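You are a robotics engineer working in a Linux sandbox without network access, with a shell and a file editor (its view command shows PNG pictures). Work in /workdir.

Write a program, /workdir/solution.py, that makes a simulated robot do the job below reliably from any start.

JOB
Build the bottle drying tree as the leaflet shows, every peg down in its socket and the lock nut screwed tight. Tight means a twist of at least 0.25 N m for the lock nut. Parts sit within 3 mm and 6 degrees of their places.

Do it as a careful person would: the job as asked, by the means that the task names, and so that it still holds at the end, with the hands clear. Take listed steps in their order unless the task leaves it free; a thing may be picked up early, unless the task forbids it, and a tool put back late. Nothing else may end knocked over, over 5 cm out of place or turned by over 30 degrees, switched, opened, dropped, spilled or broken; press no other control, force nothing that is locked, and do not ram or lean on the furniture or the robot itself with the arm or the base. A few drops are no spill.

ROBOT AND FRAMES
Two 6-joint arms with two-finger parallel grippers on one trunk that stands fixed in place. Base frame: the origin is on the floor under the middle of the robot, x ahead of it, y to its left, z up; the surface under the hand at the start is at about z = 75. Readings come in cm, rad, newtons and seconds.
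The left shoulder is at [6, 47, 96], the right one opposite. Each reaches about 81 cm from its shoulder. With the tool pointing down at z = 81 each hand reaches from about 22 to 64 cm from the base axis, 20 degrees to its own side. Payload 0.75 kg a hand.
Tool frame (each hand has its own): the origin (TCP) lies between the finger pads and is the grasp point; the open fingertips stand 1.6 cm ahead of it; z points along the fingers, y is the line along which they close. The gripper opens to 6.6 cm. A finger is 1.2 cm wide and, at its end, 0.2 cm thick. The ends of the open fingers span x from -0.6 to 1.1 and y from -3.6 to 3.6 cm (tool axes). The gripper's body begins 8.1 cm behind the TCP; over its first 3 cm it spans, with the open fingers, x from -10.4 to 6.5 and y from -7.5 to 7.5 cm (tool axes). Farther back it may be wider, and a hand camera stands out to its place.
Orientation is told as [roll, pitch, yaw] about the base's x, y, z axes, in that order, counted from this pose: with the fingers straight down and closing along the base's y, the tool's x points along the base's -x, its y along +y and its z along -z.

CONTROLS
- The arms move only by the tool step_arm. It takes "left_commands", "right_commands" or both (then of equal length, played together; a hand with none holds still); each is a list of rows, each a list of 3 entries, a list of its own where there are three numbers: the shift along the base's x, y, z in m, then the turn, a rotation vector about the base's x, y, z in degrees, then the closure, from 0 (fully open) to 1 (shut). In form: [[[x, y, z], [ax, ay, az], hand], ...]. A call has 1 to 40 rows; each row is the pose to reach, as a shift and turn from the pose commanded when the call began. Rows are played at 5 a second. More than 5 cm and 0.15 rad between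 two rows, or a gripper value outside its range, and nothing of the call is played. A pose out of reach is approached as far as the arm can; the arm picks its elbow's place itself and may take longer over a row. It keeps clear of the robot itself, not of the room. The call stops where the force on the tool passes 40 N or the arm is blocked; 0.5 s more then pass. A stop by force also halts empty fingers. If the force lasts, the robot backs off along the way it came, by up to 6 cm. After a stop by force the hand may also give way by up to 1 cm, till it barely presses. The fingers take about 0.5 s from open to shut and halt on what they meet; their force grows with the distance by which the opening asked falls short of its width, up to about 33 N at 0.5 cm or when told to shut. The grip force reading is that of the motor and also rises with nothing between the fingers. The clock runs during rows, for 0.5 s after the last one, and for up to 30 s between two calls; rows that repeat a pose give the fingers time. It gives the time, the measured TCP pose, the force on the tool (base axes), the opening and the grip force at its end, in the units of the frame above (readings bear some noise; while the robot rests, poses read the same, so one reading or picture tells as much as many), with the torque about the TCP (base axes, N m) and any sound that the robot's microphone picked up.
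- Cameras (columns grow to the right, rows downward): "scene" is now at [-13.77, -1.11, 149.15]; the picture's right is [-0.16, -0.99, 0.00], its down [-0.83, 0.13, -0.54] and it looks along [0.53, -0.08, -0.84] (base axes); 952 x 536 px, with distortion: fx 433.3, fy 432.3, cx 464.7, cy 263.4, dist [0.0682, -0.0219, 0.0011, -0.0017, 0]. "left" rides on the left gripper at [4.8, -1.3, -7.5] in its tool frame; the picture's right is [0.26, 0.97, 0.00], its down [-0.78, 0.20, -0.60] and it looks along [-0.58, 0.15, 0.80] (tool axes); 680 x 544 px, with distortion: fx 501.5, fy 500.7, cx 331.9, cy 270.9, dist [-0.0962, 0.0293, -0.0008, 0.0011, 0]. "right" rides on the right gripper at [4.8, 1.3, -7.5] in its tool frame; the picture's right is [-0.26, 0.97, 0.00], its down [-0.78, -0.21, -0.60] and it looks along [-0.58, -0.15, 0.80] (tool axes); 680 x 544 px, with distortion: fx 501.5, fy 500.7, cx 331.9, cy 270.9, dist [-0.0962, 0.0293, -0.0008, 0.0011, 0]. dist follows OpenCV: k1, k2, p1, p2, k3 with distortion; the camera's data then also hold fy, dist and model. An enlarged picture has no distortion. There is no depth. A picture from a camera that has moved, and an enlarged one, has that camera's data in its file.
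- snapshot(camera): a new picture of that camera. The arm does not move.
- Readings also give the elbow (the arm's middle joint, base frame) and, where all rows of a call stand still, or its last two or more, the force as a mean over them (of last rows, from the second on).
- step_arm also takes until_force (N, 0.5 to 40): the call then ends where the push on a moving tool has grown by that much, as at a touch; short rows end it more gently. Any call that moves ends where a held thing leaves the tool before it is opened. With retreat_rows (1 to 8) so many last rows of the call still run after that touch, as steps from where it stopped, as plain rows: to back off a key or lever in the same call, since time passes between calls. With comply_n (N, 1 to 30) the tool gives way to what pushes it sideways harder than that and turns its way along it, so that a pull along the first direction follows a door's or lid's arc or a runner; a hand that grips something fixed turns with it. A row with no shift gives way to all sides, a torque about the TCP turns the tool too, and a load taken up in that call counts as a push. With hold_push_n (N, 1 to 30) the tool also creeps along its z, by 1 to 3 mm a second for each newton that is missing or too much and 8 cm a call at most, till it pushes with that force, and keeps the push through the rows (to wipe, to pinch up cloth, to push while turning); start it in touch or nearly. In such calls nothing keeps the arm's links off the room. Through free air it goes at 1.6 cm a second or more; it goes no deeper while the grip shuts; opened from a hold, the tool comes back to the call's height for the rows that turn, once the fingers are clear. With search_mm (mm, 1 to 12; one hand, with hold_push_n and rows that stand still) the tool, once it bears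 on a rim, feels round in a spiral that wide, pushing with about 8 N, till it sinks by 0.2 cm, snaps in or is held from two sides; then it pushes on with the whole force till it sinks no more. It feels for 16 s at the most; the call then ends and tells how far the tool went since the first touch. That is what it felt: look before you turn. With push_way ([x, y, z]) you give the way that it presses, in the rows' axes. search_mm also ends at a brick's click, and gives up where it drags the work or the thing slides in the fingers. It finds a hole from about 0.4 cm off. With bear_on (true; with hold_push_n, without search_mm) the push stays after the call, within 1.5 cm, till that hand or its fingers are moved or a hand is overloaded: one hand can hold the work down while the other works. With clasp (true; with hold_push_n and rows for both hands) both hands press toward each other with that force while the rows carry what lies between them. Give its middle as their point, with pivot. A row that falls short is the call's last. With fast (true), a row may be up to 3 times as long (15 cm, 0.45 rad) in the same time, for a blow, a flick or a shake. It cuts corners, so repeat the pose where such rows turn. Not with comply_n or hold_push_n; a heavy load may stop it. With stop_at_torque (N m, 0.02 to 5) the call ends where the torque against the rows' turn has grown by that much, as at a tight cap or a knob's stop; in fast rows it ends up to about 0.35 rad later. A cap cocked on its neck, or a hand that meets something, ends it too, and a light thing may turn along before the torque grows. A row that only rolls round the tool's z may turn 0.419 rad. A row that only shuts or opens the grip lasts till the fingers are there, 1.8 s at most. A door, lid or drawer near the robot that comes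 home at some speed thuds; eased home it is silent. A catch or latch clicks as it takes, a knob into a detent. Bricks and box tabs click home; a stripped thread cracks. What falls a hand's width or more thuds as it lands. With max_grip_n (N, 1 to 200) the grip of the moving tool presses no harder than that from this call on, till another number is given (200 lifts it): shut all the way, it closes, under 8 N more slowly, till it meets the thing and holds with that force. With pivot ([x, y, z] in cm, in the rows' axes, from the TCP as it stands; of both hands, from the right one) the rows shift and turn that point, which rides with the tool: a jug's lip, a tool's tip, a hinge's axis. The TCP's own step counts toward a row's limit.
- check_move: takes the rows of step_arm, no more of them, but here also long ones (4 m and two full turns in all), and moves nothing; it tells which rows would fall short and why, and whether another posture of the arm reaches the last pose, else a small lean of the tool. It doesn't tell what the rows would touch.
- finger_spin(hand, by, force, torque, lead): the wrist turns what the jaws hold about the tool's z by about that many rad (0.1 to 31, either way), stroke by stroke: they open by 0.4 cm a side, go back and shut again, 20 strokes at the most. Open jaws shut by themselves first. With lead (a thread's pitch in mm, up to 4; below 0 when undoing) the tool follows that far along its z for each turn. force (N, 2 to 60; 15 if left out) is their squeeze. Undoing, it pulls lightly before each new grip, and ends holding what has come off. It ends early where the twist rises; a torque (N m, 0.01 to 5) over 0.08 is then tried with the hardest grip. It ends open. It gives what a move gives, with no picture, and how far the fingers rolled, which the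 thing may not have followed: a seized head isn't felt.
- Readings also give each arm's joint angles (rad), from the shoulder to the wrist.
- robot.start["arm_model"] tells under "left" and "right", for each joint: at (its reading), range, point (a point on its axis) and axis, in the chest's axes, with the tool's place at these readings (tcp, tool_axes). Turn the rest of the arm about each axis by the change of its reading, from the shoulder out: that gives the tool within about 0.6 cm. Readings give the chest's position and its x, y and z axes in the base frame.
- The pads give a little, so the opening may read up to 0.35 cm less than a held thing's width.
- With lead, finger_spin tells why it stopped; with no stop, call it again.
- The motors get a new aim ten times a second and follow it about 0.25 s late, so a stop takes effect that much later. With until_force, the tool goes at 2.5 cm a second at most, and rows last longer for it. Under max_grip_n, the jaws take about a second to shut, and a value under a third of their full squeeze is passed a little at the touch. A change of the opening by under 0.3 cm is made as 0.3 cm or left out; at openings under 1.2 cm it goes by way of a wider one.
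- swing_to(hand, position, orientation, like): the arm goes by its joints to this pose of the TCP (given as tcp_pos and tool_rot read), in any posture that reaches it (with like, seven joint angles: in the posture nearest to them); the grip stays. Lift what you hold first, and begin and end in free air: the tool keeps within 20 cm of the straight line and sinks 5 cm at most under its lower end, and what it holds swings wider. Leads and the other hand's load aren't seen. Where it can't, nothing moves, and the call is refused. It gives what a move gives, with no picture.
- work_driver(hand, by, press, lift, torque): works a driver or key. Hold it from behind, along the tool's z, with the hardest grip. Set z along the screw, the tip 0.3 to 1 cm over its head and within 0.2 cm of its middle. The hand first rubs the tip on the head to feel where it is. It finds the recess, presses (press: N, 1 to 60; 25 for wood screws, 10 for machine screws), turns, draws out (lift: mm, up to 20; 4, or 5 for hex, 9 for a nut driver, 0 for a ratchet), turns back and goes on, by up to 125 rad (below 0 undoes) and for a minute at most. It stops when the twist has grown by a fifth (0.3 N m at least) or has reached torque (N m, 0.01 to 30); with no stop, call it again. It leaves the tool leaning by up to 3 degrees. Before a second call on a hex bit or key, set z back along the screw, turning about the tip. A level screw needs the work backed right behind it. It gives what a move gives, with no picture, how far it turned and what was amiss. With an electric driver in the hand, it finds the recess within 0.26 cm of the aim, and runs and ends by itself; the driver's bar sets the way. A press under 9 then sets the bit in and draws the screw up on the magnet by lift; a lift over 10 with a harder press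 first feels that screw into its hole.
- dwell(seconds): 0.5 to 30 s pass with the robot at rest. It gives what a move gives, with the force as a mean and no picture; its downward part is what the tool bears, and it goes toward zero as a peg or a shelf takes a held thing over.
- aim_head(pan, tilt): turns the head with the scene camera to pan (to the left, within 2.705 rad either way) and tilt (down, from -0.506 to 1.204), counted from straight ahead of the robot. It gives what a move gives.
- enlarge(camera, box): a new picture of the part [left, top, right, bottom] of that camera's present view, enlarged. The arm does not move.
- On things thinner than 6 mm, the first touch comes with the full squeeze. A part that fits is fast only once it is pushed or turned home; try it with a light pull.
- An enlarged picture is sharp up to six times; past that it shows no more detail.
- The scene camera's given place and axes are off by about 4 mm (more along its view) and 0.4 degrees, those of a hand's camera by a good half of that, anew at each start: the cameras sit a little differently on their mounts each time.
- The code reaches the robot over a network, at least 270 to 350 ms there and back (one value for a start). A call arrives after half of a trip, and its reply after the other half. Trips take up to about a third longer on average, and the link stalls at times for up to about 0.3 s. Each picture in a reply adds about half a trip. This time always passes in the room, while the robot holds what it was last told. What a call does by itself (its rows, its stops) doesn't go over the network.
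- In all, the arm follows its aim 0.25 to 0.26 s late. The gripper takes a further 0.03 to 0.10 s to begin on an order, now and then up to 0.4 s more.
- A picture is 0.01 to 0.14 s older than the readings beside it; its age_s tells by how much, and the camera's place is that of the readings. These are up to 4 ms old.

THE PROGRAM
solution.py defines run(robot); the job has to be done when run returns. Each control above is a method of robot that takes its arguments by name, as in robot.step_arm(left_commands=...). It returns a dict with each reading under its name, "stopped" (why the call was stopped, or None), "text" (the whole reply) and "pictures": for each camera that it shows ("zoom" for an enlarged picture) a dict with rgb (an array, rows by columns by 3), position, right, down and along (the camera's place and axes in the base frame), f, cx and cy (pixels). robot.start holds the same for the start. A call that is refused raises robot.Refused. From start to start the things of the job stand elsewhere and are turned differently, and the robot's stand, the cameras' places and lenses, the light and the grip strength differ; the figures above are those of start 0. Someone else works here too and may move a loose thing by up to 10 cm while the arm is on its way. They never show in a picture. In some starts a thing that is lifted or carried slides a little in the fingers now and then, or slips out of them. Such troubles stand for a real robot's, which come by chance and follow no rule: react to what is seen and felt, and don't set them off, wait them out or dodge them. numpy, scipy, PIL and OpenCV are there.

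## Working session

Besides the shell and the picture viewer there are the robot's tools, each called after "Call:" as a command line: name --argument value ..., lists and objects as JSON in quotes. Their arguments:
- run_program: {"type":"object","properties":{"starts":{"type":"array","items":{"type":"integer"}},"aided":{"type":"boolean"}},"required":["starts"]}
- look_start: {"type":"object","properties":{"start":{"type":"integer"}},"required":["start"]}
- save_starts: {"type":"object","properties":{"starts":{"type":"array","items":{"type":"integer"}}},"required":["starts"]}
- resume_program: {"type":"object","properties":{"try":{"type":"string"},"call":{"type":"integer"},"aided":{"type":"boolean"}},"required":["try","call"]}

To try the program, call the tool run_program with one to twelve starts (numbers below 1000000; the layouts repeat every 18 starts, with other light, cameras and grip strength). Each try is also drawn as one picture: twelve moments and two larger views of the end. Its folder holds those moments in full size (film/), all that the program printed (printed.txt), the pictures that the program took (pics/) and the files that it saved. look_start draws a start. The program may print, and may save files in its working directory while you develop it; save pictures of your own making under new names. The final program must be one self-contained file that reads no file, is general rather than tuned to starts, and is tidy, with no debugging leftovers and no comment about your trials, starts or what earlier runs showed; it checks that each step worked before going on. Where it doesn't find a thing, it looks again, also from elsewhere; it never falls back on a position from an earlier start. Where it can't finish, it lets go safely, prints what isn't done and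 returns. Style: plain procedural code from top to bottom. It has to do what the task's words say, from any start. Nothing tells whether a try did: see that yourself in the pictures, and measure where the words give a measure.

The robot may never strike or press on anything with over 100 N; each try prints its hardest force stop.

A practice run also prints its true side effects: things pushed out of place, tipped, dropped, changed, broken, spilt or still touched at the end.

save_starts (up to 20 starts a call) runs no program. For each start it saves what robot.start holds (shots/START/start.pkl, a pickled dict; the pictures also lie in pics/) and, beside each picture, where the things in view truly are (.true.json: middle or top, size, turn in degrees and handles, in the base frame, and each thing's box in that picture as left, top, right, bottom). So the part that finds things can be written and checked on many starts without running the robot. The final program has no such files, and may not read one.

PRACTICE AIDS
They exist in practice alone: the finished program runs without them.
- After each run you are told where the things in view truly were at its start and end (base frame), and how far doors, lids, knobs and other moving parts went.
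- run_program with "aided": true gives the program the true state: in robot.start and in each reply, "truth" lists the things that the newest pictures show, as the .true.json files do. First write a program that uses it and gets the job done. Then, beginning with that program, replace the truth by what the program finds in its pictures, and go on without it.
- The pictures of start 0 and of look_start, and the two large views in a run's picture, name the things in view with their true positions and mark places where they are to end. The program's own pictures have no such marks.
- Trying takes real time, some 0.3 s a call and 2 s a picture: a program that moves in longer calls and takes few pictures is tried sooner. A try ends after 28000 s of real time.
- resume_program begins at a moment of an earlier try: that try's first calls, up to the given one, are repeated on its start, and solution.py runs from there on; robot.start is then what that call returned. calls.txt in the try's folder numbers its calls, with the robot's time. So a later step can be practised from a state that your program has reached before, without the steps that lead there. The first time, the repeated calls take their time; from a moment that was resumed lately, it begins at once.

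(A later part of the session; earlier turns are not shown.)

Call:
run_program --starts '[91,92,97,99,101,103,104,105,90,96,102,106]'

```text
start 91: the program ran to its end; ended at 2318 s after 1036 calls; force stops 0; side effects: none; picture: runs/033_start91/film.png
truly, at the start (base frame, cm): spacer ring middle [31.1, -12.2, 77.2], turned -19.0 degrees; peg hub middle [54.0, -24.8, 78.5], turned -90.0 degrees; long peg middle [49.0, 29.2, 81.9], turned -90.0 degrees; long peg middle [49.0, 24.8, 81.9], turned -90.0 degrees; long peg middle [49.0, 20.4, 81.9], turned -90.0 degrees; long peg middle [49.0, 16.0, 81.9], turned -90.0 degrees; spacer ring middle [45.5, -25.6, 77.2], turned -110.0 degrees; peg hub middle [52.8, -40.6, 78.5], turned -134.0 degrees; long peg middle [54.5, 29.2, 81.9], turned -90.0 degrees; long peg middle [54.5, 24.8, 81.9], turned -90.0 degrees; long peg middle [54.5, 20.4, 81.9], turned -90.0 degrees; long peg middle [54.5, 16.0, 81.9], turned -90.0 degrees; spacer ring middle [30.2, -31.5, 77.2], turned 123.0 degrees; peg hub middle [36.7, -42.2, 78.5], turned 93.0 degrees; short peg middle [39.5, 29.2, 80.2], turned -90.0 degrees; short peg middle [39.5, 24.8, 80.2], turned -90.0 degrees
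truly, at the end (base frame, cm): spacer ring middle [47.0, -10.5, 85.8], turned -133.0 degrees; peg hub middle [47.0, -10.4, 82.5], turned 137.0 degrees; long peg middle [51.5, -14.6, 85.7], turned -124.0 degrees; long peg middle [51.2, -5.9, 85.7], turned 165.0 degrees; long peg middle [42.5, -6.2, 85.7], turned -105.0 degrees; long peg middle [47.2, -16.6, 92.3], turned 30.0 degrees; spacer ring middle [47.0, -10.5, 79.2], turned 136.0 degrees; peg hub middle [47.0, -10.5, 89.1], turned 47.0 degrees; long peg middle [42.8, -14.9, 85.7], turned -34.0 degrees; long peg middle [53.2, -10.2, 92.3], turned 120.0 degrees; long peg middle [46.8, -4.3, 92.3], turned -150.0 degrees; long peg middle [40.9, -10.7, 92.3], turned -60.0 degrees; spacer ring middle [47.1, -10.5, 92.4], turned 47.0 degrees; peg hub middle [47.0, -10.5, 95.7], turned -133.0 degrees; short peg middle [50.5, -6.8, 97.5], turned 164.0 degrees; short peg middle [43.3, -7.0, 97.5], turned -106.0 degrees
The tree is built and its lock nut is tight.

start 92: the program ran to its end; ended at 2399 s after 1055 calls; force stops 0; side effects: none; picture: runs/033_start92/film.png
truly, at the start (base frame, cm): spacer ring middle [52.2, -29.7, 77.2], turned 97.0 degrees; peg hub middle [71.0, -41.2, 78.5], turned -6.0 degrees; long peg middle [59.0, 29.2, 81.9], turned -90.0 degrees; long peg middle [59.0, 24.8, 81.9], turned -90.0 degrees; long peg middle [59.0, 20.4, 81.9], turned -90.0 degrees; long peg middle [59.0, 16.0, 81.9], turned -90.0 degrees; spacer ring middle [59.5, -21.8, 77.2], turned 98.0 degrees; peg hub middle [58.0, -46.8, 77.3], turned -5.0 degrees; long peg middle [64.5, 29.2, 81.9], turned -90.0 degrees; long peg middle [64.5, 24.8, 81.9], turned -90.0 degrees; long peg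 middle [64.5, 20.4, 81.9], turned -90.0 degrees; long peg middle [64.5, 16.0, 81.9], turned -90.0 degrees; spacer ring middle [60.6, -33.1, 77.2], turned -1.0 degrees; peg hub middle [43.5, -42.2, 78.5], turned 48.0 degrees; short peg middle [49.5, 29.2, 80.2], turned -90.0 degrees; short peg middle [49.5, 24.8, 80.2], turned -90.0 degrees
truly, at the end (base frame, cm): spacer ring middle [50.2, -11.0, 79.2], turned -23.0 degrees; peg hub middle [50.2, -10.9, 95.7], turned 67.0 degrees; long peg middle [55.9, -13.4, 85.7], turned -63.0 degrees; long peg middle [52.6, -5.3, 85.7], turned 27.0 degrees; long peg middle [44.6, -8.5, 85.7], turned 116.0 degrees; long peg middle [52.5, -16.6, 92.3], turned 126.0 degrees; spacer ring middle [50.2, -10.9, 92.4], turned 157.0 degrees; peg hub middle [50.2, -10.9, 89.1], turned 67.0 degrees; long peg middle [47.8, -16.6, 85.7], turned 53.0 degrees; long peg middle [55.9, -8.6, 92.3], turned 84.0 degrees; long peg middle [47.9, -5.2, 92.3], turned -82.0 degrees; long peg middle [44.5, -13.2, 92.3], turned 8.0 degrees; spacer ring middle [50.2, -10.9, 85.8], turned 67.0 degrees; peg hub middle [50.2, -10.9, 82.5], turned 157.0 degrees; short peg middle [48.2, -15.6, 97.5], turned -14.0 degrees; short peg middle [54.9, -12.9, 97.5], turned 58.0 degrees
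Step 19: the lock nut is not where it was.
The tree is built and its lock nut is tight.

start 97: the program ran to its end; ended at 2733 s after 1096 calls; force stops 0; side effects: none; picture: runs/033_start97/film.png
truly, at the start (base frame, cm): spacer ring middle [45.1, -26.6, 77.2], turned -50.0 degrees; peg hub middle [54.0, -24.8, 78.5], turned -90.0 degrees; long peg middle [49.0, 29.2, 81.9], turned -90.0 degrees; long peg middle [49.0, 24.8, 81.9], turned -90.0 degrees; long peg middle [49.0, 20.4, 81.9], turned -90.0 degrees; long peg middle [49.0, 16.0, 81.9], turned -90.0 degrees; spacer ring middle [30.6, -40.1, 77.2], turned -51.0 degrees; peg hub middle [58.8, -37.9, 78.5], turned 40.0 degrees; long peg middle [54.5, 29.2, 81.9], turned -90.0 degrees; long peg middle [54.5, 24.8, 81.9], turned -90.0 degrees; long peg middle [54.5, 20.4, 81.9], turned -90.0 degrees; long peg middle [54.5, 16.0, 81.9], turned -90.0 degrees; spacer ring middle [30.6, -20.8, 77.2], turned -166.0 degrees; peg hub middle [40.9, -37.6, 78.5], turned -95.0 degrees; short peg middle [39.5, 29.2, 80.2], turned -90.0 degrees; short peg middle [39.5, 24.8, 80.2], turned -90.0 degrees
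truly, at the end (base frame, cm): spacer ring middle [45.6, -8.5, 85.8], turned 63.0 degrees; peg hub middle [45.6, -8.5, 95.7], turned -117.0 degrees; long peg middle [51.2, -11.2, 85.7], turned 72.0 degrees; long peg middle [48.4, -3.0, 85.7], turned 1.0 degrees; long peg middle [40.1, -5.7, 85.7], turned -89.0 degrees; long peg middle [47.5, -14.4, 92.3], turned 46.0 degrees; spacer ring middle [45.6, -8.5, 92.4], turned -27.0 degrees; peg hub middle [45.6, -8.5, 89.1], turned -117.0 degrees; long peg middle [42.9, -14.0, 85.7], turned -18.0 degrees; long peg middle [51.5, -6.6, 92.3], turned 136.0 degrees; long peg middle [43.7, -2.7, 92.3], turned -134.0 degrees; long peg middle [39.8, -10.4, 92.3], turned 103.0 degrees; spacer ring middle [45.6, -8.5, 79.2], turned 64.0 degrees; peg hub middle [45.6, -8.5, 82.5], turned 153.0 degrees; short peg middle [47.9, -4.0, 97.5], turned -179.0 degrees; short peg middle [41.1, -6.2, 97.5], turned -89.0 degrees
Step 1: the spacer ring is not where it was.
Step 1: the spacer ring does not go over the post.
Step 14: the right arm was stopped: stopped in row 7 (right hand): the held thing left the tool; the commanded pose is now the measured one.
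The tree is built and its lock nut is tight.

start 99: the program ran to its end; ended at 2205 s after 923 calls; force stops 0; side effects: none; picture: runs/033_start99/film.png
truly, at the start (base frame, cm): spacer ring middle [44.3, -21.9, 77.2], turned -54.0 degrees; peg hub middle [54.0, -19.8, 78.5], turned -90.0 degrees; long peg middle [49.0, 34.2, 81.9], turned -90.0 degrees; long peg middle [49.0, 29.8, 81.9], turned -90.0 degrees; long peg middle [49.0, 25.4, 81.9], turned -90.0 degrees; long peg middle [49.0, 21.0, 81.9], turned -90.0 degrees; spacer ring middle [44.3, -31.9, 77.2], turned 25.0 degrees; peg hub middle [55.2, -35.1, 78.5], turned 6.0 degrees; long peg middle [54.5, 34.2, 81.9], turned -90.0 degrees; long peg middle [54.5, 29.8, 81.9], turned -90.0 degrees; long peg middle [54.5, 25.4, 81.9], turned -90.0 degrees; long peg middle [54.5, 21.0, 81.9], turned -90.0 degrees; spacer ring middle [30.6, -16.6, 77.2], turned 95.0 degrees; peg hub middle [32.1, -29.9, 78.5], turned 165.0 degrees; short peg middle [39.5, 34.2, 80.2], turned -90.0 degrees; short peg middle [39.5, 29.8, 80.2], turned -90.0 degrees
truly, at the end (base frame, cm): spacer ring middle [46.0, -9.8, 79.2], turned -52.0 degrees; peg hub middle [46.1, -9.8, 95.7], turned 38.0 degrees; long peg middle [42.4, -4.9, 85.7], turned -134.0 degrees; long peg middle [41.2, -13.5, 85.7], turned -44.0 degrees; long peg middle [49.8, -14.7, 85.7], turned 65.0 degrees; long peg middle [52.2, -10.5, 92.3], turned -69.0 degrees; spacer ring middle [46.1, -9.8, 85.8], turned 38.0 degrees; peg hub middle [46.1, -9.8, 89.1], turned -142.0 degrees; long peg middle [51.0, -6.1, 85.7], turned -44.0 degrees; long peg middle [46.8, -3.7, 92.3], turned -178.0 degrees; long peg middle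 [39.9, -9.0, 92.3], turned -69.0 degrees; long peg middle [45.3, -15.9, 92.3], turned 21.0 degrees; spacer ring middle [46.1, -9.8, 92.4], turned 129.0 degrees; peg hub middle [46.1, -9.8, 82.5], turned 37.0 degrees; short peg middle [42.9, -5.8, 97.5], turned -133.0 degrees; short peg middle [49.2, -13.8, 97.5], turned 66.0 degrees
The tree is built and its lock nut is tight.

start 101: the program ran to its end; ended at 2477 s after 1031 calls; force stops 0; side effects: none; picture: runs/033_start101/film.png
truly, at the start (base frame, cm): spacer ring middle [38.8, -29.7, 77.2], turned -82.0 degrees; peg hub middle [59.0, -24.8, 78.5], turned -90.0 degrees; long peg middle [54.0, 29.2, 81.9], turned -90.0 degrees; long peg middle [54.0, 24.8, 81.9], turned -90.0 degrees; long peg middle [54.0, 20.4, 81.9], turned -90.0 degrees; long peg middle [54.0, 16.0, 81.9], turned -90.0 degrees; spacer ring middle [42.0, -20.3, 77.2], turned -80.0 degrees; peg hub middle [66.6, -38.1, 78.5], turned 83.0 degrees; long peg middle [59.5, 29.2, 81.9], turned -90.0 degrees; long peg middle [59.5, 24.8, 81.9], turned -90.0 degrees; long peg middle [59.5, 20.4, 81.9], turned -90.0 degrees; long peg middle [59.5, 16.0, 81.9], turned -90.0 degrees; spacer ring middle [35.3, -17.2, 77.2], turned 28.0 degrees; peg hub middle [43.4, -42.2, 78.5], turned 28.0 degrees; short peg middle [44.5, 29.2, 80.2], turned -90.0 degrees; short peg middle [44.5, 24.8, 80.2], turned -90.0 degrees
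truly, at the end (base frame, cm): spacer ring middle [47.2, -9.1, 85.8], turned 130.0 degrees; peg hub middle [47.2, -9.1, 95.7], turned -51.0 degrees; long peg middle [51.2, -13.8, 85.7], turned 49.0 degrees; long peg middle [52.0, -5.1, 85.7], turned 157.0 degrees; long peg middle [43.3, -4.3, 85.7], turned -113.0 degrees; long peg middle [46.6, -15.2, 92.3], turned 22.0 degrees; spacer ring middle [47.2, -9.1, 92.4], turned -141.0 degrees; peg hub middle [47.2, -9.1, 89.1], turned -141.0 degrees; long peg middle [42.5, -13.0, 85.7], turned 121.0 degrees; long peg middle [53.3, -9.7, 92.3], turned 112.0 degrees; long peg middle [47.8, -2.9, 92.3], turned -158.0 degrees; long peg middle [41.1, -8.5, 92.3], turned 75.0 degrees; spacer ring middle [47.2, -9.1, 79.2], turned -140.0 degrees; peg hub middle [47.2, -9.1, 82.5], turned 130.0 degrees; short peg middle [50.4, -13.0, 97.5], turned 67.0 degrees; short peg middle [43.3, -12.3, 97.5], turned -23.0 degrees
The tree is built and its lock nut is tight.

start 103: the program ran to its end; ended at 2276 s after 954 calls; force stops 0; side effects: none; picture: runs/033_start103/film.png
truly, at the start (base frame, cm): spacer ring middle [45.1, -28.8, 77.2], turned 0.0 degrees; peg hub middle [54.0, -24.8, 78.5], turned -90.0 degrees; long peg middle [49.0, 29.2, 81.9], turned -90.0 degrees; long peg middle [49.0, 24.8, 81.9], turned -90.0 degrees; long peg middle [49.0, 20.4, 81.9], turned -90.0 degrees; long peg middle [49.0, 16.0, 81.9], turned -90.0 degrees; spacer ring middle [29.8, -30.3, 77.2], turned 45.0 degrees; peg hub middle [47.1, -45.7, 77.7], turned 148.0 degrees; long peg middle [54.5, 29.2, 81.9], turned -90.0 degrees; long peg middle [54.5, 24.8, 81.9], turned -90.0 degrees; long peg middle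 [54.5, 20.4, 81.9], turned -90.0 degrees; long peg middle [54.5, 16.0, 81.9], turned -90.0 degrees; spacer ring middle [38.4, -30.7, 77.2], turned -100.0 degrees; peg hub middle [33.5, -40.2, 78.5], turned 107.0 degrees; short peg middle [39.5, 29.2, 80.2], turned -90.0 degrees; short peg middle [39.5, 24.8, 80.2], turned -90.0 degrees
truly, at the end (base frame, cm): spacer ring middle [47.4, -9.1, 92.4], turned 38.0 degrees; peg hub middle [47.4, -9.1, 82.5], turned -142.0 degrees; long peg middle [52.3, -5.3, 85.7], turned 137.0 degrees; long peg middle [43.6, -4.3, 85.7], turned -114.0 degrees; long peg middle [51.2, -14.0, 85.7], turned 66.0 degrees; long peg middle [53.5, -9.8, 92.3], turned 111.0 degrees; spacer ring middle [47.4, -9.1, 85.8], turned -51.0 degrees; peg hub middle [47.4, -9.1, 89.1], turned -52.0 degrees; long peg middle [42.6, -12.9, 85.7], turned -43.0 degrees; long peg middle [48.1, -3.0, 92.3], turned -159.0 degrees; long peg middle [41.3, -8.3, 92.3], turned -69.0 degrees; long peg middle [46.7, -15.2, 92.3], turned 21.0 degrees; spacer ring middle [47.5, -9.1, 79.2], turned -51.0 degrees; peg hub middle [47.4, -9.1, 95.7], turned 38.0 degrees; short peg middle [51.4, -6.0, 97.5], turned 156.0 degrees; short peg middle [44.3, -5.1, 97.5], turned -114.0 degrees
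Step 7: the spacer ring is not where it was.
The tree is built and its lock nut is tight.

start 104: the program ran to its end; ended at 2250 s after 947 calls; force stops 0; side effects: none; picture: runs/033_start104/film.png
truly, at the start (base frame, cm): spacer ring middle [35.3, -26.6, 77.2], turned 16.0 degrees; peg hub middle [54.0, -24.8, 78.5], turned -90.0 degrees; long peg middle [49.0, 29.2, 81.9], turned -90.0 degrees; long peg middle [49.0, 24.8, 81.9], turned -90.0 degrees; long peg middle [49.0, 20.4, 81.9], turned -90.0 degrees; long peg middle [49.0, 16.0, 81.9], turned -90.0 degrees; spacer ring middle [29.4, -33.3, 77.2], turned -2.0 degrees; peg hub middle [60.2, -38.9, 78.5], turned -154.0 degrees; long peg middle [54.5, 29.2, 81.9], turned -90.0 degrees; long peg middle [54.5, 24.8, 81.9], turned -90.0 degrees; long peg middle [54.5, 20.4, 81.9], turned -90.0 degrees; long peg middle [54.5, 16.0, 81.9], turned -90.0 degrees; spacer ring middle [34.6, -20.5, 77.2], turned 81.0 degrees; peg hub middle [40.1, -42.7, 78.5], turned -8.0 degrees; short peg middle [39.5, 29.2, 80.2], turned -90.0 degrees; short peg middle [39.5, 24.8, 80.2], turned -90.0 degrees
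truly, at the end (base frame, cm): spacer ring middle [47.2, -9.1, 85.8], turned -43.0 degrees; peg hub middle [47.2, -9.1, 95.7], turned -134.0 degrees; long peg middle [51.3, -4.5, 85.7], turned 166.0 degrees; long peg middle [42.6, -5.0, 85.7], turned -104.0 degrees; long peg middle [47.3, -15.2, 92.3], turned 28.0 degrees; long peg middle [51.8, -13.2, 85.7], turned 76.0 degrees; spacer ring middle [47.2, -9.1, 92.4], turned -44.0 degrees; peg hub middle [47.2, -9.1, 89.1], turned 136.0 degrees; long peg middle [43.1, -13.7, 85.7], turned -33.0 degrees; long peg middle [53.4, -9.0, 92.3], turned 118.0 degrees; long peg middle [47.2, -2.9, 92.3], turned -152.0 degrees; long peg middle [41.1, -9.2, 92.3], turned -62.0 degrees; spacer ring middle [47.3, -9.1, 79.2], turned 46.0 degrees; peg hub middle [47.2, -9.1, 82.5], turned -42.0 degrees; short peg middle [50.8, -5.4, 97.5], turned 164.0 degrees; short peg middle [43.6, -5.6, 97.5], turned -106.0 degrees
The tree is built and its lock nut is tight.

start 105: the program ran to its end; ended at 2282 s after 978 calls; force stops 0; side effects: none; picture: runs/033_start105/film.png
truly, at the start (base frame, cm): spacer ring middle [54.9, -34.9, 77.2], turned 92.0 degrees; peg hub middle [54.0, -24.8, 78.5], turned -90.0 degrees; long peg middle [49.0, 29.2, 81.9], turned -90.0 degrees; long peg middle [49.0, 24.8, 81.9], turned -90.0 degrees; long peg middle [49.0, 20.4, 81.9], turned -90.0 degrees; long peg middle [49.0, 16.0, 81.9], turned -90.0 degrees; spacer ring middle [35.9, -24.8, 77.2], turned 96.0 degrees; peg hub middle [51.1, -42.0, 78.5], turned 2.0 degrees; long peg middle [54.5, 29.2, 81.9], turned -90.0 degrees; long peg middle [54.5, 24.8, 81.9], turned -90.0 degrees; long peg middle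 [54.5, 20.4, 81.9], turned -90.0 degrees; long peg middle [54.5, 16.0, 81.9], turned -90.0 degrees; spacer ring middle [29.4, -36.6, 77.2], turned 140.0 degrees; peg hub middle [39.0, -35.8, 78.5], turned -90.0 degrees; short peg middle [39.5, 29.2, 80.2], turned -90.0 degrees; short peg middle [39.5, 24.8, 80.2], turned -90.0 degrees
truly, at the end (base frame, cm): spacer ring middle [47.4, -9.1, 92.4], turned 133.0 degrees; peg hub middle [47.4, -9.2, 95.7], turned 43.0 degrees; long peg middle [52.0, -5.0, 85.7], turned -39.0 degrees; long peg middle [43.3, -4.6, 85.7], turned -110.0 degrees; long peg middle [53.6, -9.4, 92.3], turned 115.0 degrees; long peg middle [51.6, -13.7, 85.7], turned 70.0 degrees; spacer ring middle [47.4, -9.2, 79.2], turned 43.0 degrees; peg hub middle [47.4, -9.2, 89.1], turned 132.0 degrees; long peg middle [42.9, -13.3, 85.7], turned 141.0 degrees; long peg middle [47.7, -3.0, 92.3], turned -155.0 degrees; long peg middle [41.3, -8.9, 92.3], turned -65.0 degrees; long peg middle [47.1, -15.3, 92.3], turned 25.0 degrees; spacer ring middle [47.4, -9.2, 85.8], turned -137.0 degrees; peg hub middle [47.4, -9.2, 82.5], turned -137.0 degrees; short peg middle [51.2, -5.7, 97.5], turned 160.0 degrees; short peg middle [44.0, -5.4, 97.5], turned -110.0 degrees
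The tree is built and its lock nut is tight.

start 90: the program ran to its end; ended at 2290 s after 964 calls; force stops 0; side effects: none; picture: runs/033_start90/film.png
truly, at the start (base frame, cm): spacer ring middle [36.2, -35.2, 77.2], turned -86.0 degrees; peg hub middle [52.6, -30.1, 78.5], turned -17.0 degrees; long peg middle [49.0, 24.2, 81.9], turned -90.0 degrees; long peg middle [49.0, 19.8, 81.9], turned -90.0 degrees; long peg middle [49.0, 15.4, 81.9], turned -90.0 degrees; long peg middle [49.0, 11.0, 81.9], turned -90.0 degrees; spacer ring middle [28.9, -36.9, 77.2], turned -143.0 degrees; peg hub middle [50.6, -50.6, 77.7], turned -110.0 degrees; long peg middle [54.5, 24.2, 81.9], turned -90.0 degrees; long peg middle [54.5, 19.8, 81.9], turned -90.0 degrees; long peg middle [54.5, 15.4, 81.9], turned -90.0 degrees; long peg middle [54.5, 11.0, 81.9], turned -90.0 degrees; spacer ring middle [62.6, -36.7, 77.2], turned -103.0 degrees; peg hub middle [34.1, -50.8, 77.7], turned 116.0 degrees; short peg middle [39.5, 24.2, 80.2], turned -90.0 degrees; short peg middle [39.5, 19.8, 80.2], turned -90.0 degrees
truly, at the end (base frame, cm): spacer ring middle [47.0, -8.9, 85.8], turned 40.0 degrees; peg hub middle [47.0, -8.9, 95.7], turned 39.0 degrees; long peg middle [51.8, -5.0, 85.7], turned 157.0 degrees; long peg middle [42.3, -12.8, 85.7], turned -23.0 degrees; long peg middle [51.0, -13.6, 85.7], turned 67.0 degrees; long peg middle [47.8, -2.8, 92.3], turned -159.0 degrees; spacer ring middle [47.0, -8.9, 92.4], turned 129.0 degrees; peg hub middle [47.0, -8.9, 89.1], turned 38.0 degrees; long peg middle [43.1, -4.1, 85.7], turned -113.0 degrees; long peg middle [53.1, -9.7, 92.3], turned 111.0 degrees; long peg middle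 [40.9, -8.2, 92.3], turned 74.0 degrees; long peg middle [46.3, -15.0, 92.3], turned -111.0 degrees; spacer ring middle [47.0, -8.9, 79.2], turned 130.0 degrees; peg hub middle [47.0, -8.9, 82.5], turned 130.0 degrees; short peg middle [51.0, -5.7, 97.5], turned 157.0 degrees; short peg middle [50.2, -12.9, 97.5], turned 80.0 degrees
The tree is built and its lock nut is tight.

start 96: the program ran to its end; ended at 2338 s after 973 calls; force stops 0; side effects: none; picture: runs/033_start96/film.png
truly, at the start (base frame, cm): spacer ring middle [51.2, -45.3, 76.6], turned 65.0 degrees; peg hub middle [64.0, -24.8, 78.5], turned -90.0 degrees; long peg middle [59.0, 29.2, 81.9], turned -90.0 degrees; long peg middle [59.0, 24.8, 81.9], turned -90.0 degrees; long peg middle [59.0, 20.4, 81.9], turned -90.0 degrees; long peg middle [59.0, 16.0, 81.9], turned -90.0 degrees; spacer ring middle [45.0, -23.8, 77.2], turned -90.0 degrees; peg hub middle [64.9, -39.1, 78.5], turned -36.0 degrees; long peg middle [64.5, 29.2, 81.9], turned -90.0 degrees; long peg middle [64.5, 24.8, 81.9], turned -90.0 degrees; long peg middle [64.5, 20.4, 81.9], turned -90.0 degrees; long peg middle [64.5, 16.0, 81.9], turned -90.0 degrees; spacer ring middle [40.3, -32.3, 77.2], turned 110.0 degrees; peg hub middle [49.0, -35.8, 78.5], turned -90.0 degrees; short peg middle [49.5, 29.2, 80.2], turned -90.0 degrees; short peg middle [49.5, 24.8, 80.2], turned -90.0 degrees
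truly, at the end (base frame, cm): spacer ring middle [50.8, -9.9, 85.8], turned -142.0 degrees; peg hub middle [50.8, -10.0, 95.7], turned 38.0 degrees; long peg middle [55.7, -6.1, 85.7], turned -2.0 degrees; long peg middle [47.0, -5.1, 85.7], turned -133.0 degrees; long peg middle [46.0, -13.7, 85.7], turned 101.0 degrees; long peg middle [56.9, -10.6, 92.3], turned -178.0 degrees; spacer ring middle [50.8, -9.9, 79.2], turned -142.0 degrees; peg hub middle [50.8, -9.9, 89.1], turned -141.0 degrees; long peg middle [54.6, -14.7, 85.7], turned -66.0 degrees; long peg middle [51.5, -3.8, 92.3], turned -110.0 degrees; long peg middle [44.7, -9.3, 92.3], turned -68.0 degrees; long peg middle [50.2, -16.1, 92.3], turned 22.0 degrees; spacer ring middle [50.8, -9.9, 92.4], turned 128.0 degrees; peg hub middle [50.8, -9.9, 82.5], turned -142.0 degrees; short peg middle [46.8, -13.0, 97.5], turned -25.0 degrees; short peg middle [53.9, -14.0, 97.5], turned 47.0 degrees
Step 7: the spacer ring is not where it was.
The tree is built and its lock nut is tight.

start 102: the program ran to its end; ended at 2207 s after 921 calls; force stops 0; side effects: none; picture: runs/033_start102/film.png
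truly, at the start (base frame, cm): spacer ring middle [46.3, -40.2, 76.6], turned -180.0 degrees; peg hub middle [59.0, -19.8, 78.5], turned -90.0 degrees; long peg middle [54.0, 34.2, 81.9], turned -90.0 degrees; long peg middle [54.0, 29.8, 81.9], turned -90.0 degrees; long peg middle [54.0, 25.4, 81.9], turned -90.0 degrees; long peg middle [54.0, 21.0, 81.9], turned -90.0 degrees; spacer ring middle [41.7, -15.8, 77.2], turned 43.0 degrees; peg hub middle [66.5, -34.3, 78.5], turned -56.0 degrees; long peg middle [59.5, 34.2, 81.9], turned -90.0 degrees; long peg middle [59.5, 29.8, 81.9], turned -90.0 degrees; long peg middle [59.5, 25.4, 81.9], turned -90.0 degrees; long peg middle [59.5, 21.0, 81.9], turned -90.0 degrees; spacer ring middle [33.6, -11.0, 77.2], turned 144.0 degrees; peg hub middle [36.9, -31.2, 78.5], turned -78.0 degrees; short peg middle [44.5, 34.2, 80.2], turned -90.0 degrees; short peg middle [44.5, 29.8, 80.2], turned -90.0 degrees
truly, at the end (base frame, cm): spacer ring middle [47.4, -9.5, 79.2], turned -137.0 degrees; peg hub middle [47.5, -9.5, 95.7], turned -46.0 degrees; long peg middle [51.9, -5.2, 85.7], turned 143.0 degrees; long peg middle [43.2, -5.1, 85.7], turned -127.0 degrees; long peg middle [43.1, -13.8, 85.7], turned -18.0 degrees; long peg middle [51.8, -13.9, 85.7], turned 72.0 degrees; spacer ring middle [47.5, -9.5, 92.4], turned 44.0 degrees; peg hub middle [47.5, -9.5, 89.1], turned 134.0 degrees; long peg middle [47.4, -15.6, 92.3], turned -172.0 degrees; long peg middle [53.6, -9.6, 92.3], turned 98.0 degrees; long peg middle [47.5, -3.3, 92.3], turned 27.0 degrees; long peg middle [41.3, -9.4, 92.3], turned 165.0 degrees; spacer ring middle [47.5, -9.5, 85.8], turned -135.0 degrees; peg hub middle [47.5,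 -9.5, 82.5], turned -135.0 degrees; short peg middle [44.0, -5.8, 97.5], turned -127.0 degrees; short peg middle [51.0, -13.2, 97.5], turned 71.0 degrees
The tree is built and its lock nut is tight.

start 106: the program ran to its end; ended at 2347 s after 992 calls; force stops 0; side effects: none; picture: runs/033_start106/film.png
truly, at the start (base frame, cm): spacer ring middle [30.9, -20.3, 77.2], turned 170.0 degrees; peg hub middle [52.6, -32.7, 78.5], turned 87.0 degrees; long peg middle [49.0, 19.2, 81.9], turned -90.0 degrees; long peg middle [49.0, 14.8, 81.9], turned -90.0 degrees; long peg middle [49.0, 10.4, 81.9], turned -90.0 degrees; long peg middle [49.0, 6.0, 81.9], turned -90.0 degrees; spacer ring middle [61.5, -45.9, 77.2], turned 18.0 degrees; peg hub middle [44.3, -44.6, 78.5], turned 19.0 degrees; long peg middle [54.5, 19.2, 81.9], turned -90.0 degrees; long peg middle [54.5, 14.8, 81.9], turned -90.0 degrees; long peg middle [54.5, 10.4, 81.9], turned -90.0 degrees; long peg middle [54.5, 6.0, 81.9], turned -90.0 degrees; spacer ring middle [43.5, -54.5, 76.7], turned -9.0 degrees; peg hub middle [32.4, -51.4, 78.5], turned -106.0 degrees; short peg middle [39.5, 19.2, 80.2], turned -90.0 degrees; short peg middle [39.5, 14.8, 80.2], turned -90.0 degrees
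truly, at the end (base frame, cm): spacer ring middle [46.5, -10.7, 92.4], turned -54.0 degrees; peg hub middle [46.5, -10.7, 82.5], turned 36.0 degrees; long peg middle [50.1, -15.6, 85.7], turned 86.0 degrees; long peg middle [51.4, -7.0, 85.7], turned 176.0 degrees; long peg middle [41.5, -14.3, 85.7], turned 117.0 degrees; long peg middle [52.5, -11.6, 92.3], turned 111.0 degrees; spacer ring middle [46.5, -10.7, 79.2], turned -143.0 degrees; peg hub middle [46.5, -10.7, 89.1], turned -143.0 degrees; long peg middle [42.8, -5.7, 85.7], turned 64.0 degrees; long peg middle [45.6, -16.8, 92.3], turned 163.0 degrees; long peg middle [47.4, -4.6, 92.3], turned 96.0 degrees; long peg middle [40.4, -9.8, 92.3], turned -107.0 degrees; spacer ring middle [46.5, -10.7, 85.8], turned -143.0 degrees; peg hub middle [46.5, -10.7, 95.7], turned -144.0 degrees; short peg middle [42.4, -13.7, 97.5], turned -26.0 degrees; short peg middle [50.6, -7.7, 97.5], turned 176.0 degrees
The tree is built and its lock nut is tight.
```

```bash
cd /workdir && cat build.sh && ls src && ./build.sh && wc -l solution.py && python -m py_compile solution.py && ls runs | tail -15 && diff -rq src bak/src_k
```

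```text
#!/bin/sh
# ./build.sh [dev files...]  -> solution.py
cd /workdir; cat src/[0-9]*.py "$@" > solution.py; python3 -m py_compile solution.py && wc -l solution.py
00_head.py
10_shapes.py
15_arm_model.py
18_belief.py
20_vision.py
25_finding.py
30_motion.py
35_planning.py
40_steps.py
50_handling.py
60_pegs.py
70_nut.py
80_run.py
2104 solution.py
2104 solution.py
032_start85
032_start89
033_start101
033_start102
033_start103
033_start104
033_start105
033_start106
033_start90
033_start91
033_start92
033_start96
033_start97
033_start99
jobs
```

```bash
cd /workdir && for d in runs/033_*; do echo "== $d"; grep -h -E "TWIST|REJECTED|HOLDS" $d/log.txt | tail -5; tail -3 $d/printed.txt; done; cat w/mont.py
```

```text
== runs/033_start101
[ 2438  6309] TWIST 0.16 w 4.39 az 28
[ 2440  6317] TWIST 0.21 w 4.39 az 13
[ 2441  6327] TWIST 0.36 w 4.39 az -2
[ 2443  6336] TWIST 0.52 w 4.39 az -17
[ 2458  6368] TWIST 0.80 w 4.46 az 88
The tree is built and its lock nut is tight.
== runs/033_start102
[ 2181  5445] TWIST 0.20 w 4.43 az 73
[ 2183  5457] TWIST 0.15 w 4.43 az 57
[ 2184  5468] TWIST 0.15 w 4.43 az 43
[ 2186  5478] TWIST 0.62 w 4.43 az 28
[ 2188  5489] TWIST 0.83 w 4.43 az 13
The tree is built and its lock nut is tight.
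== runs/033_start103
[ 2240  5464] TWIST 0.17 w 4.4 az 27
[ 2242  5473] TWIST 0.22 w 4.4 az 12
[ 2244  5485] TWIST 0.28 w 4.4 az -3
[ 2246  5496] TWIST 0.50 w 4.4 az -17
[ 2257  5533] TWIST 0.91 w 4.44 az 88
Step 7: the spacer ring is not where it was.
The tree is built and its lock nut is tight.
== runs/033_start104
[ 2211  5436] TWIST 0.16 w 4.42 az 29
[ 2213  5448] TWIST 0.18 w 4.42 az 14
[ 2215  5460] TWIST 0.28 w 4.42 az -1
[ 2217  5470] TWIST 0.49 w 4.42 az -16
[ 2232  5508] TWIST 0.93 w 4.42 az 89
The tree is built and its lock nut is tight.
== runs/033_start105
[ 2256  5825] TWIST 0.31 w 4.42 az 73
[ 2258  5836] TWIST 0.21 w 4.42 az 58
[ 2259  5846] TWIST 0.28 w 4.42 az 43
[ 2261  5857] TWIST 0.65 w 4.42 az 28
[ 2263  5869] TWIST 1.04 w 4.42 az 13
The tree is built and its lock nut is tight.
== runs/033_start106
[ 2310  5871] TWIST 0.21 w 4.42 az 12
[ 2311  5883] TWIST 0.25 w 4.42 az -2
[ 2313  5892] TWIST 0.46 w 4.42 az -18
[ 2327  5933] TWIST 0.96 w 4.4 az 87
[ 2329  5944] TWIST 1.13 w 4.4 az 72
The tree is built and its lock nut is tight.
== runs/033_start90
[ 2250  5883] TWIST 0.14 w 4.42 az 28
[ 2251  5893] TWIST 0.21 w 4.42 az 13
[ 2253  5904] TWIST 0.27 w 4.42 az -2
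[ 2255  5914] TWIST 0.53 w 4.42 az -17
[ 2272  5965] TWIST 0.79 w 4.4 az 88
The tree is built and its lock nut is tight.
== runs/033_start91
[ 2282  5621] TWIST 0.27 w 4.42 az 12
[ 2283  5633] TWIST 0.28 w 4.42 az -3
[ 2285  5644] TWIST 0.39 w 4.45 az -17
[ 2298  5684] TWIST 0.59 w 4.42 az 88
[ 2300  5696] TWIST 0.84 w 4.45 az 73
The tree is built and its lock nut is tight.
== runs/033_start92
[ 2363  6203] TWIST 0.18 w 4.42 az 23
[ 2365  6213] TWIST 0.18 w 4.42 az 8
[ 2366  6223] TWIST 0.34 w 4.42 az -6
[ 2368  6232] TWIST 0.73 w 4.42 az -21
[ 2380  6264] TWIST 0.86 w 4.42 az 83
Step 19: the lock nut is not where it was.
The tree is built and its lock nut is tight.
== runs/033_start96
[ 2302  5658] TWIST 0.14 w 4.42 az 24
[ 2304  5671] TWIST 0.21 w 4.44 az 9
[ 2305  5682] TWIST 0.36 w 4.44 az -6
[ 2307  5693] TWIST 0.68 w 4.44 az -21
[ 2319  5732] TWIST 1.03 w 4.44 az 85
Step 7: the spacer ring is not where it was.
The tree is built and its lock nut is tight.
== runs/033_start97
[ 2697  6652] TWIST 0.25 w 4.45 az 14
[ 2699  6662] TWIST 0.29 w 4.45 az -1
[ 2701  6670] TWIST 0.38 w 4.45 az -16
[ 2713  6701] TWIST 0.73 w 4.41 az 88
[ 2715  6711] TWIST 0.90 w 4.45 az 74
Step 1: the spacer ring does not go over the post.
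Step 14: the right arm was stopped: stopped in row 7 (right hand): the held thing left the tool; the commanded pose is now the measured one.
The tree is built and its lock nut is tight.
== runs/033_start99
[ 2164  5265] TWIST 0.18 w 4.44 az 13
[ 2166  5277] TWIST 0.24 w 4.44 az -2
[ 2168  5288] TWIST 0.37 w 4.44 az -17
[ 2185  5330] TWIST 0.72 w 4.4 az 88
[ 2187  5341] TWIST 1.05 w 4.41 az 74
The tree is built and its lock nut is tight.
import sys
from PIL import Image, ImageDraw
out=sys.argv[1]; cols=int(sys.argv[2]); sc=float(sys.argv[3]); fs=sys.argv[4:]
ims=[Image.open(f).convert('RGB') for f in fs]
ims=[i.resize((int(i.width*sc),int(i.height*sc)),Image.LANCZOS) for i in ims]
w=max(i.width for i in ims);h=max(i.height for i in ims)
rows=(len(ims)+cols-1)//cols
M=Image.new('RGB',(w*cols,h*rows))
for k,i in enumerate(ims):
    ImageDraw.Draw(i).text((3,3),fs[k].split('/')[-1],fill=(255,255,0))
    M.paste(i,((k%cols)*w,(k//cols)*h))
M.save(out)
```

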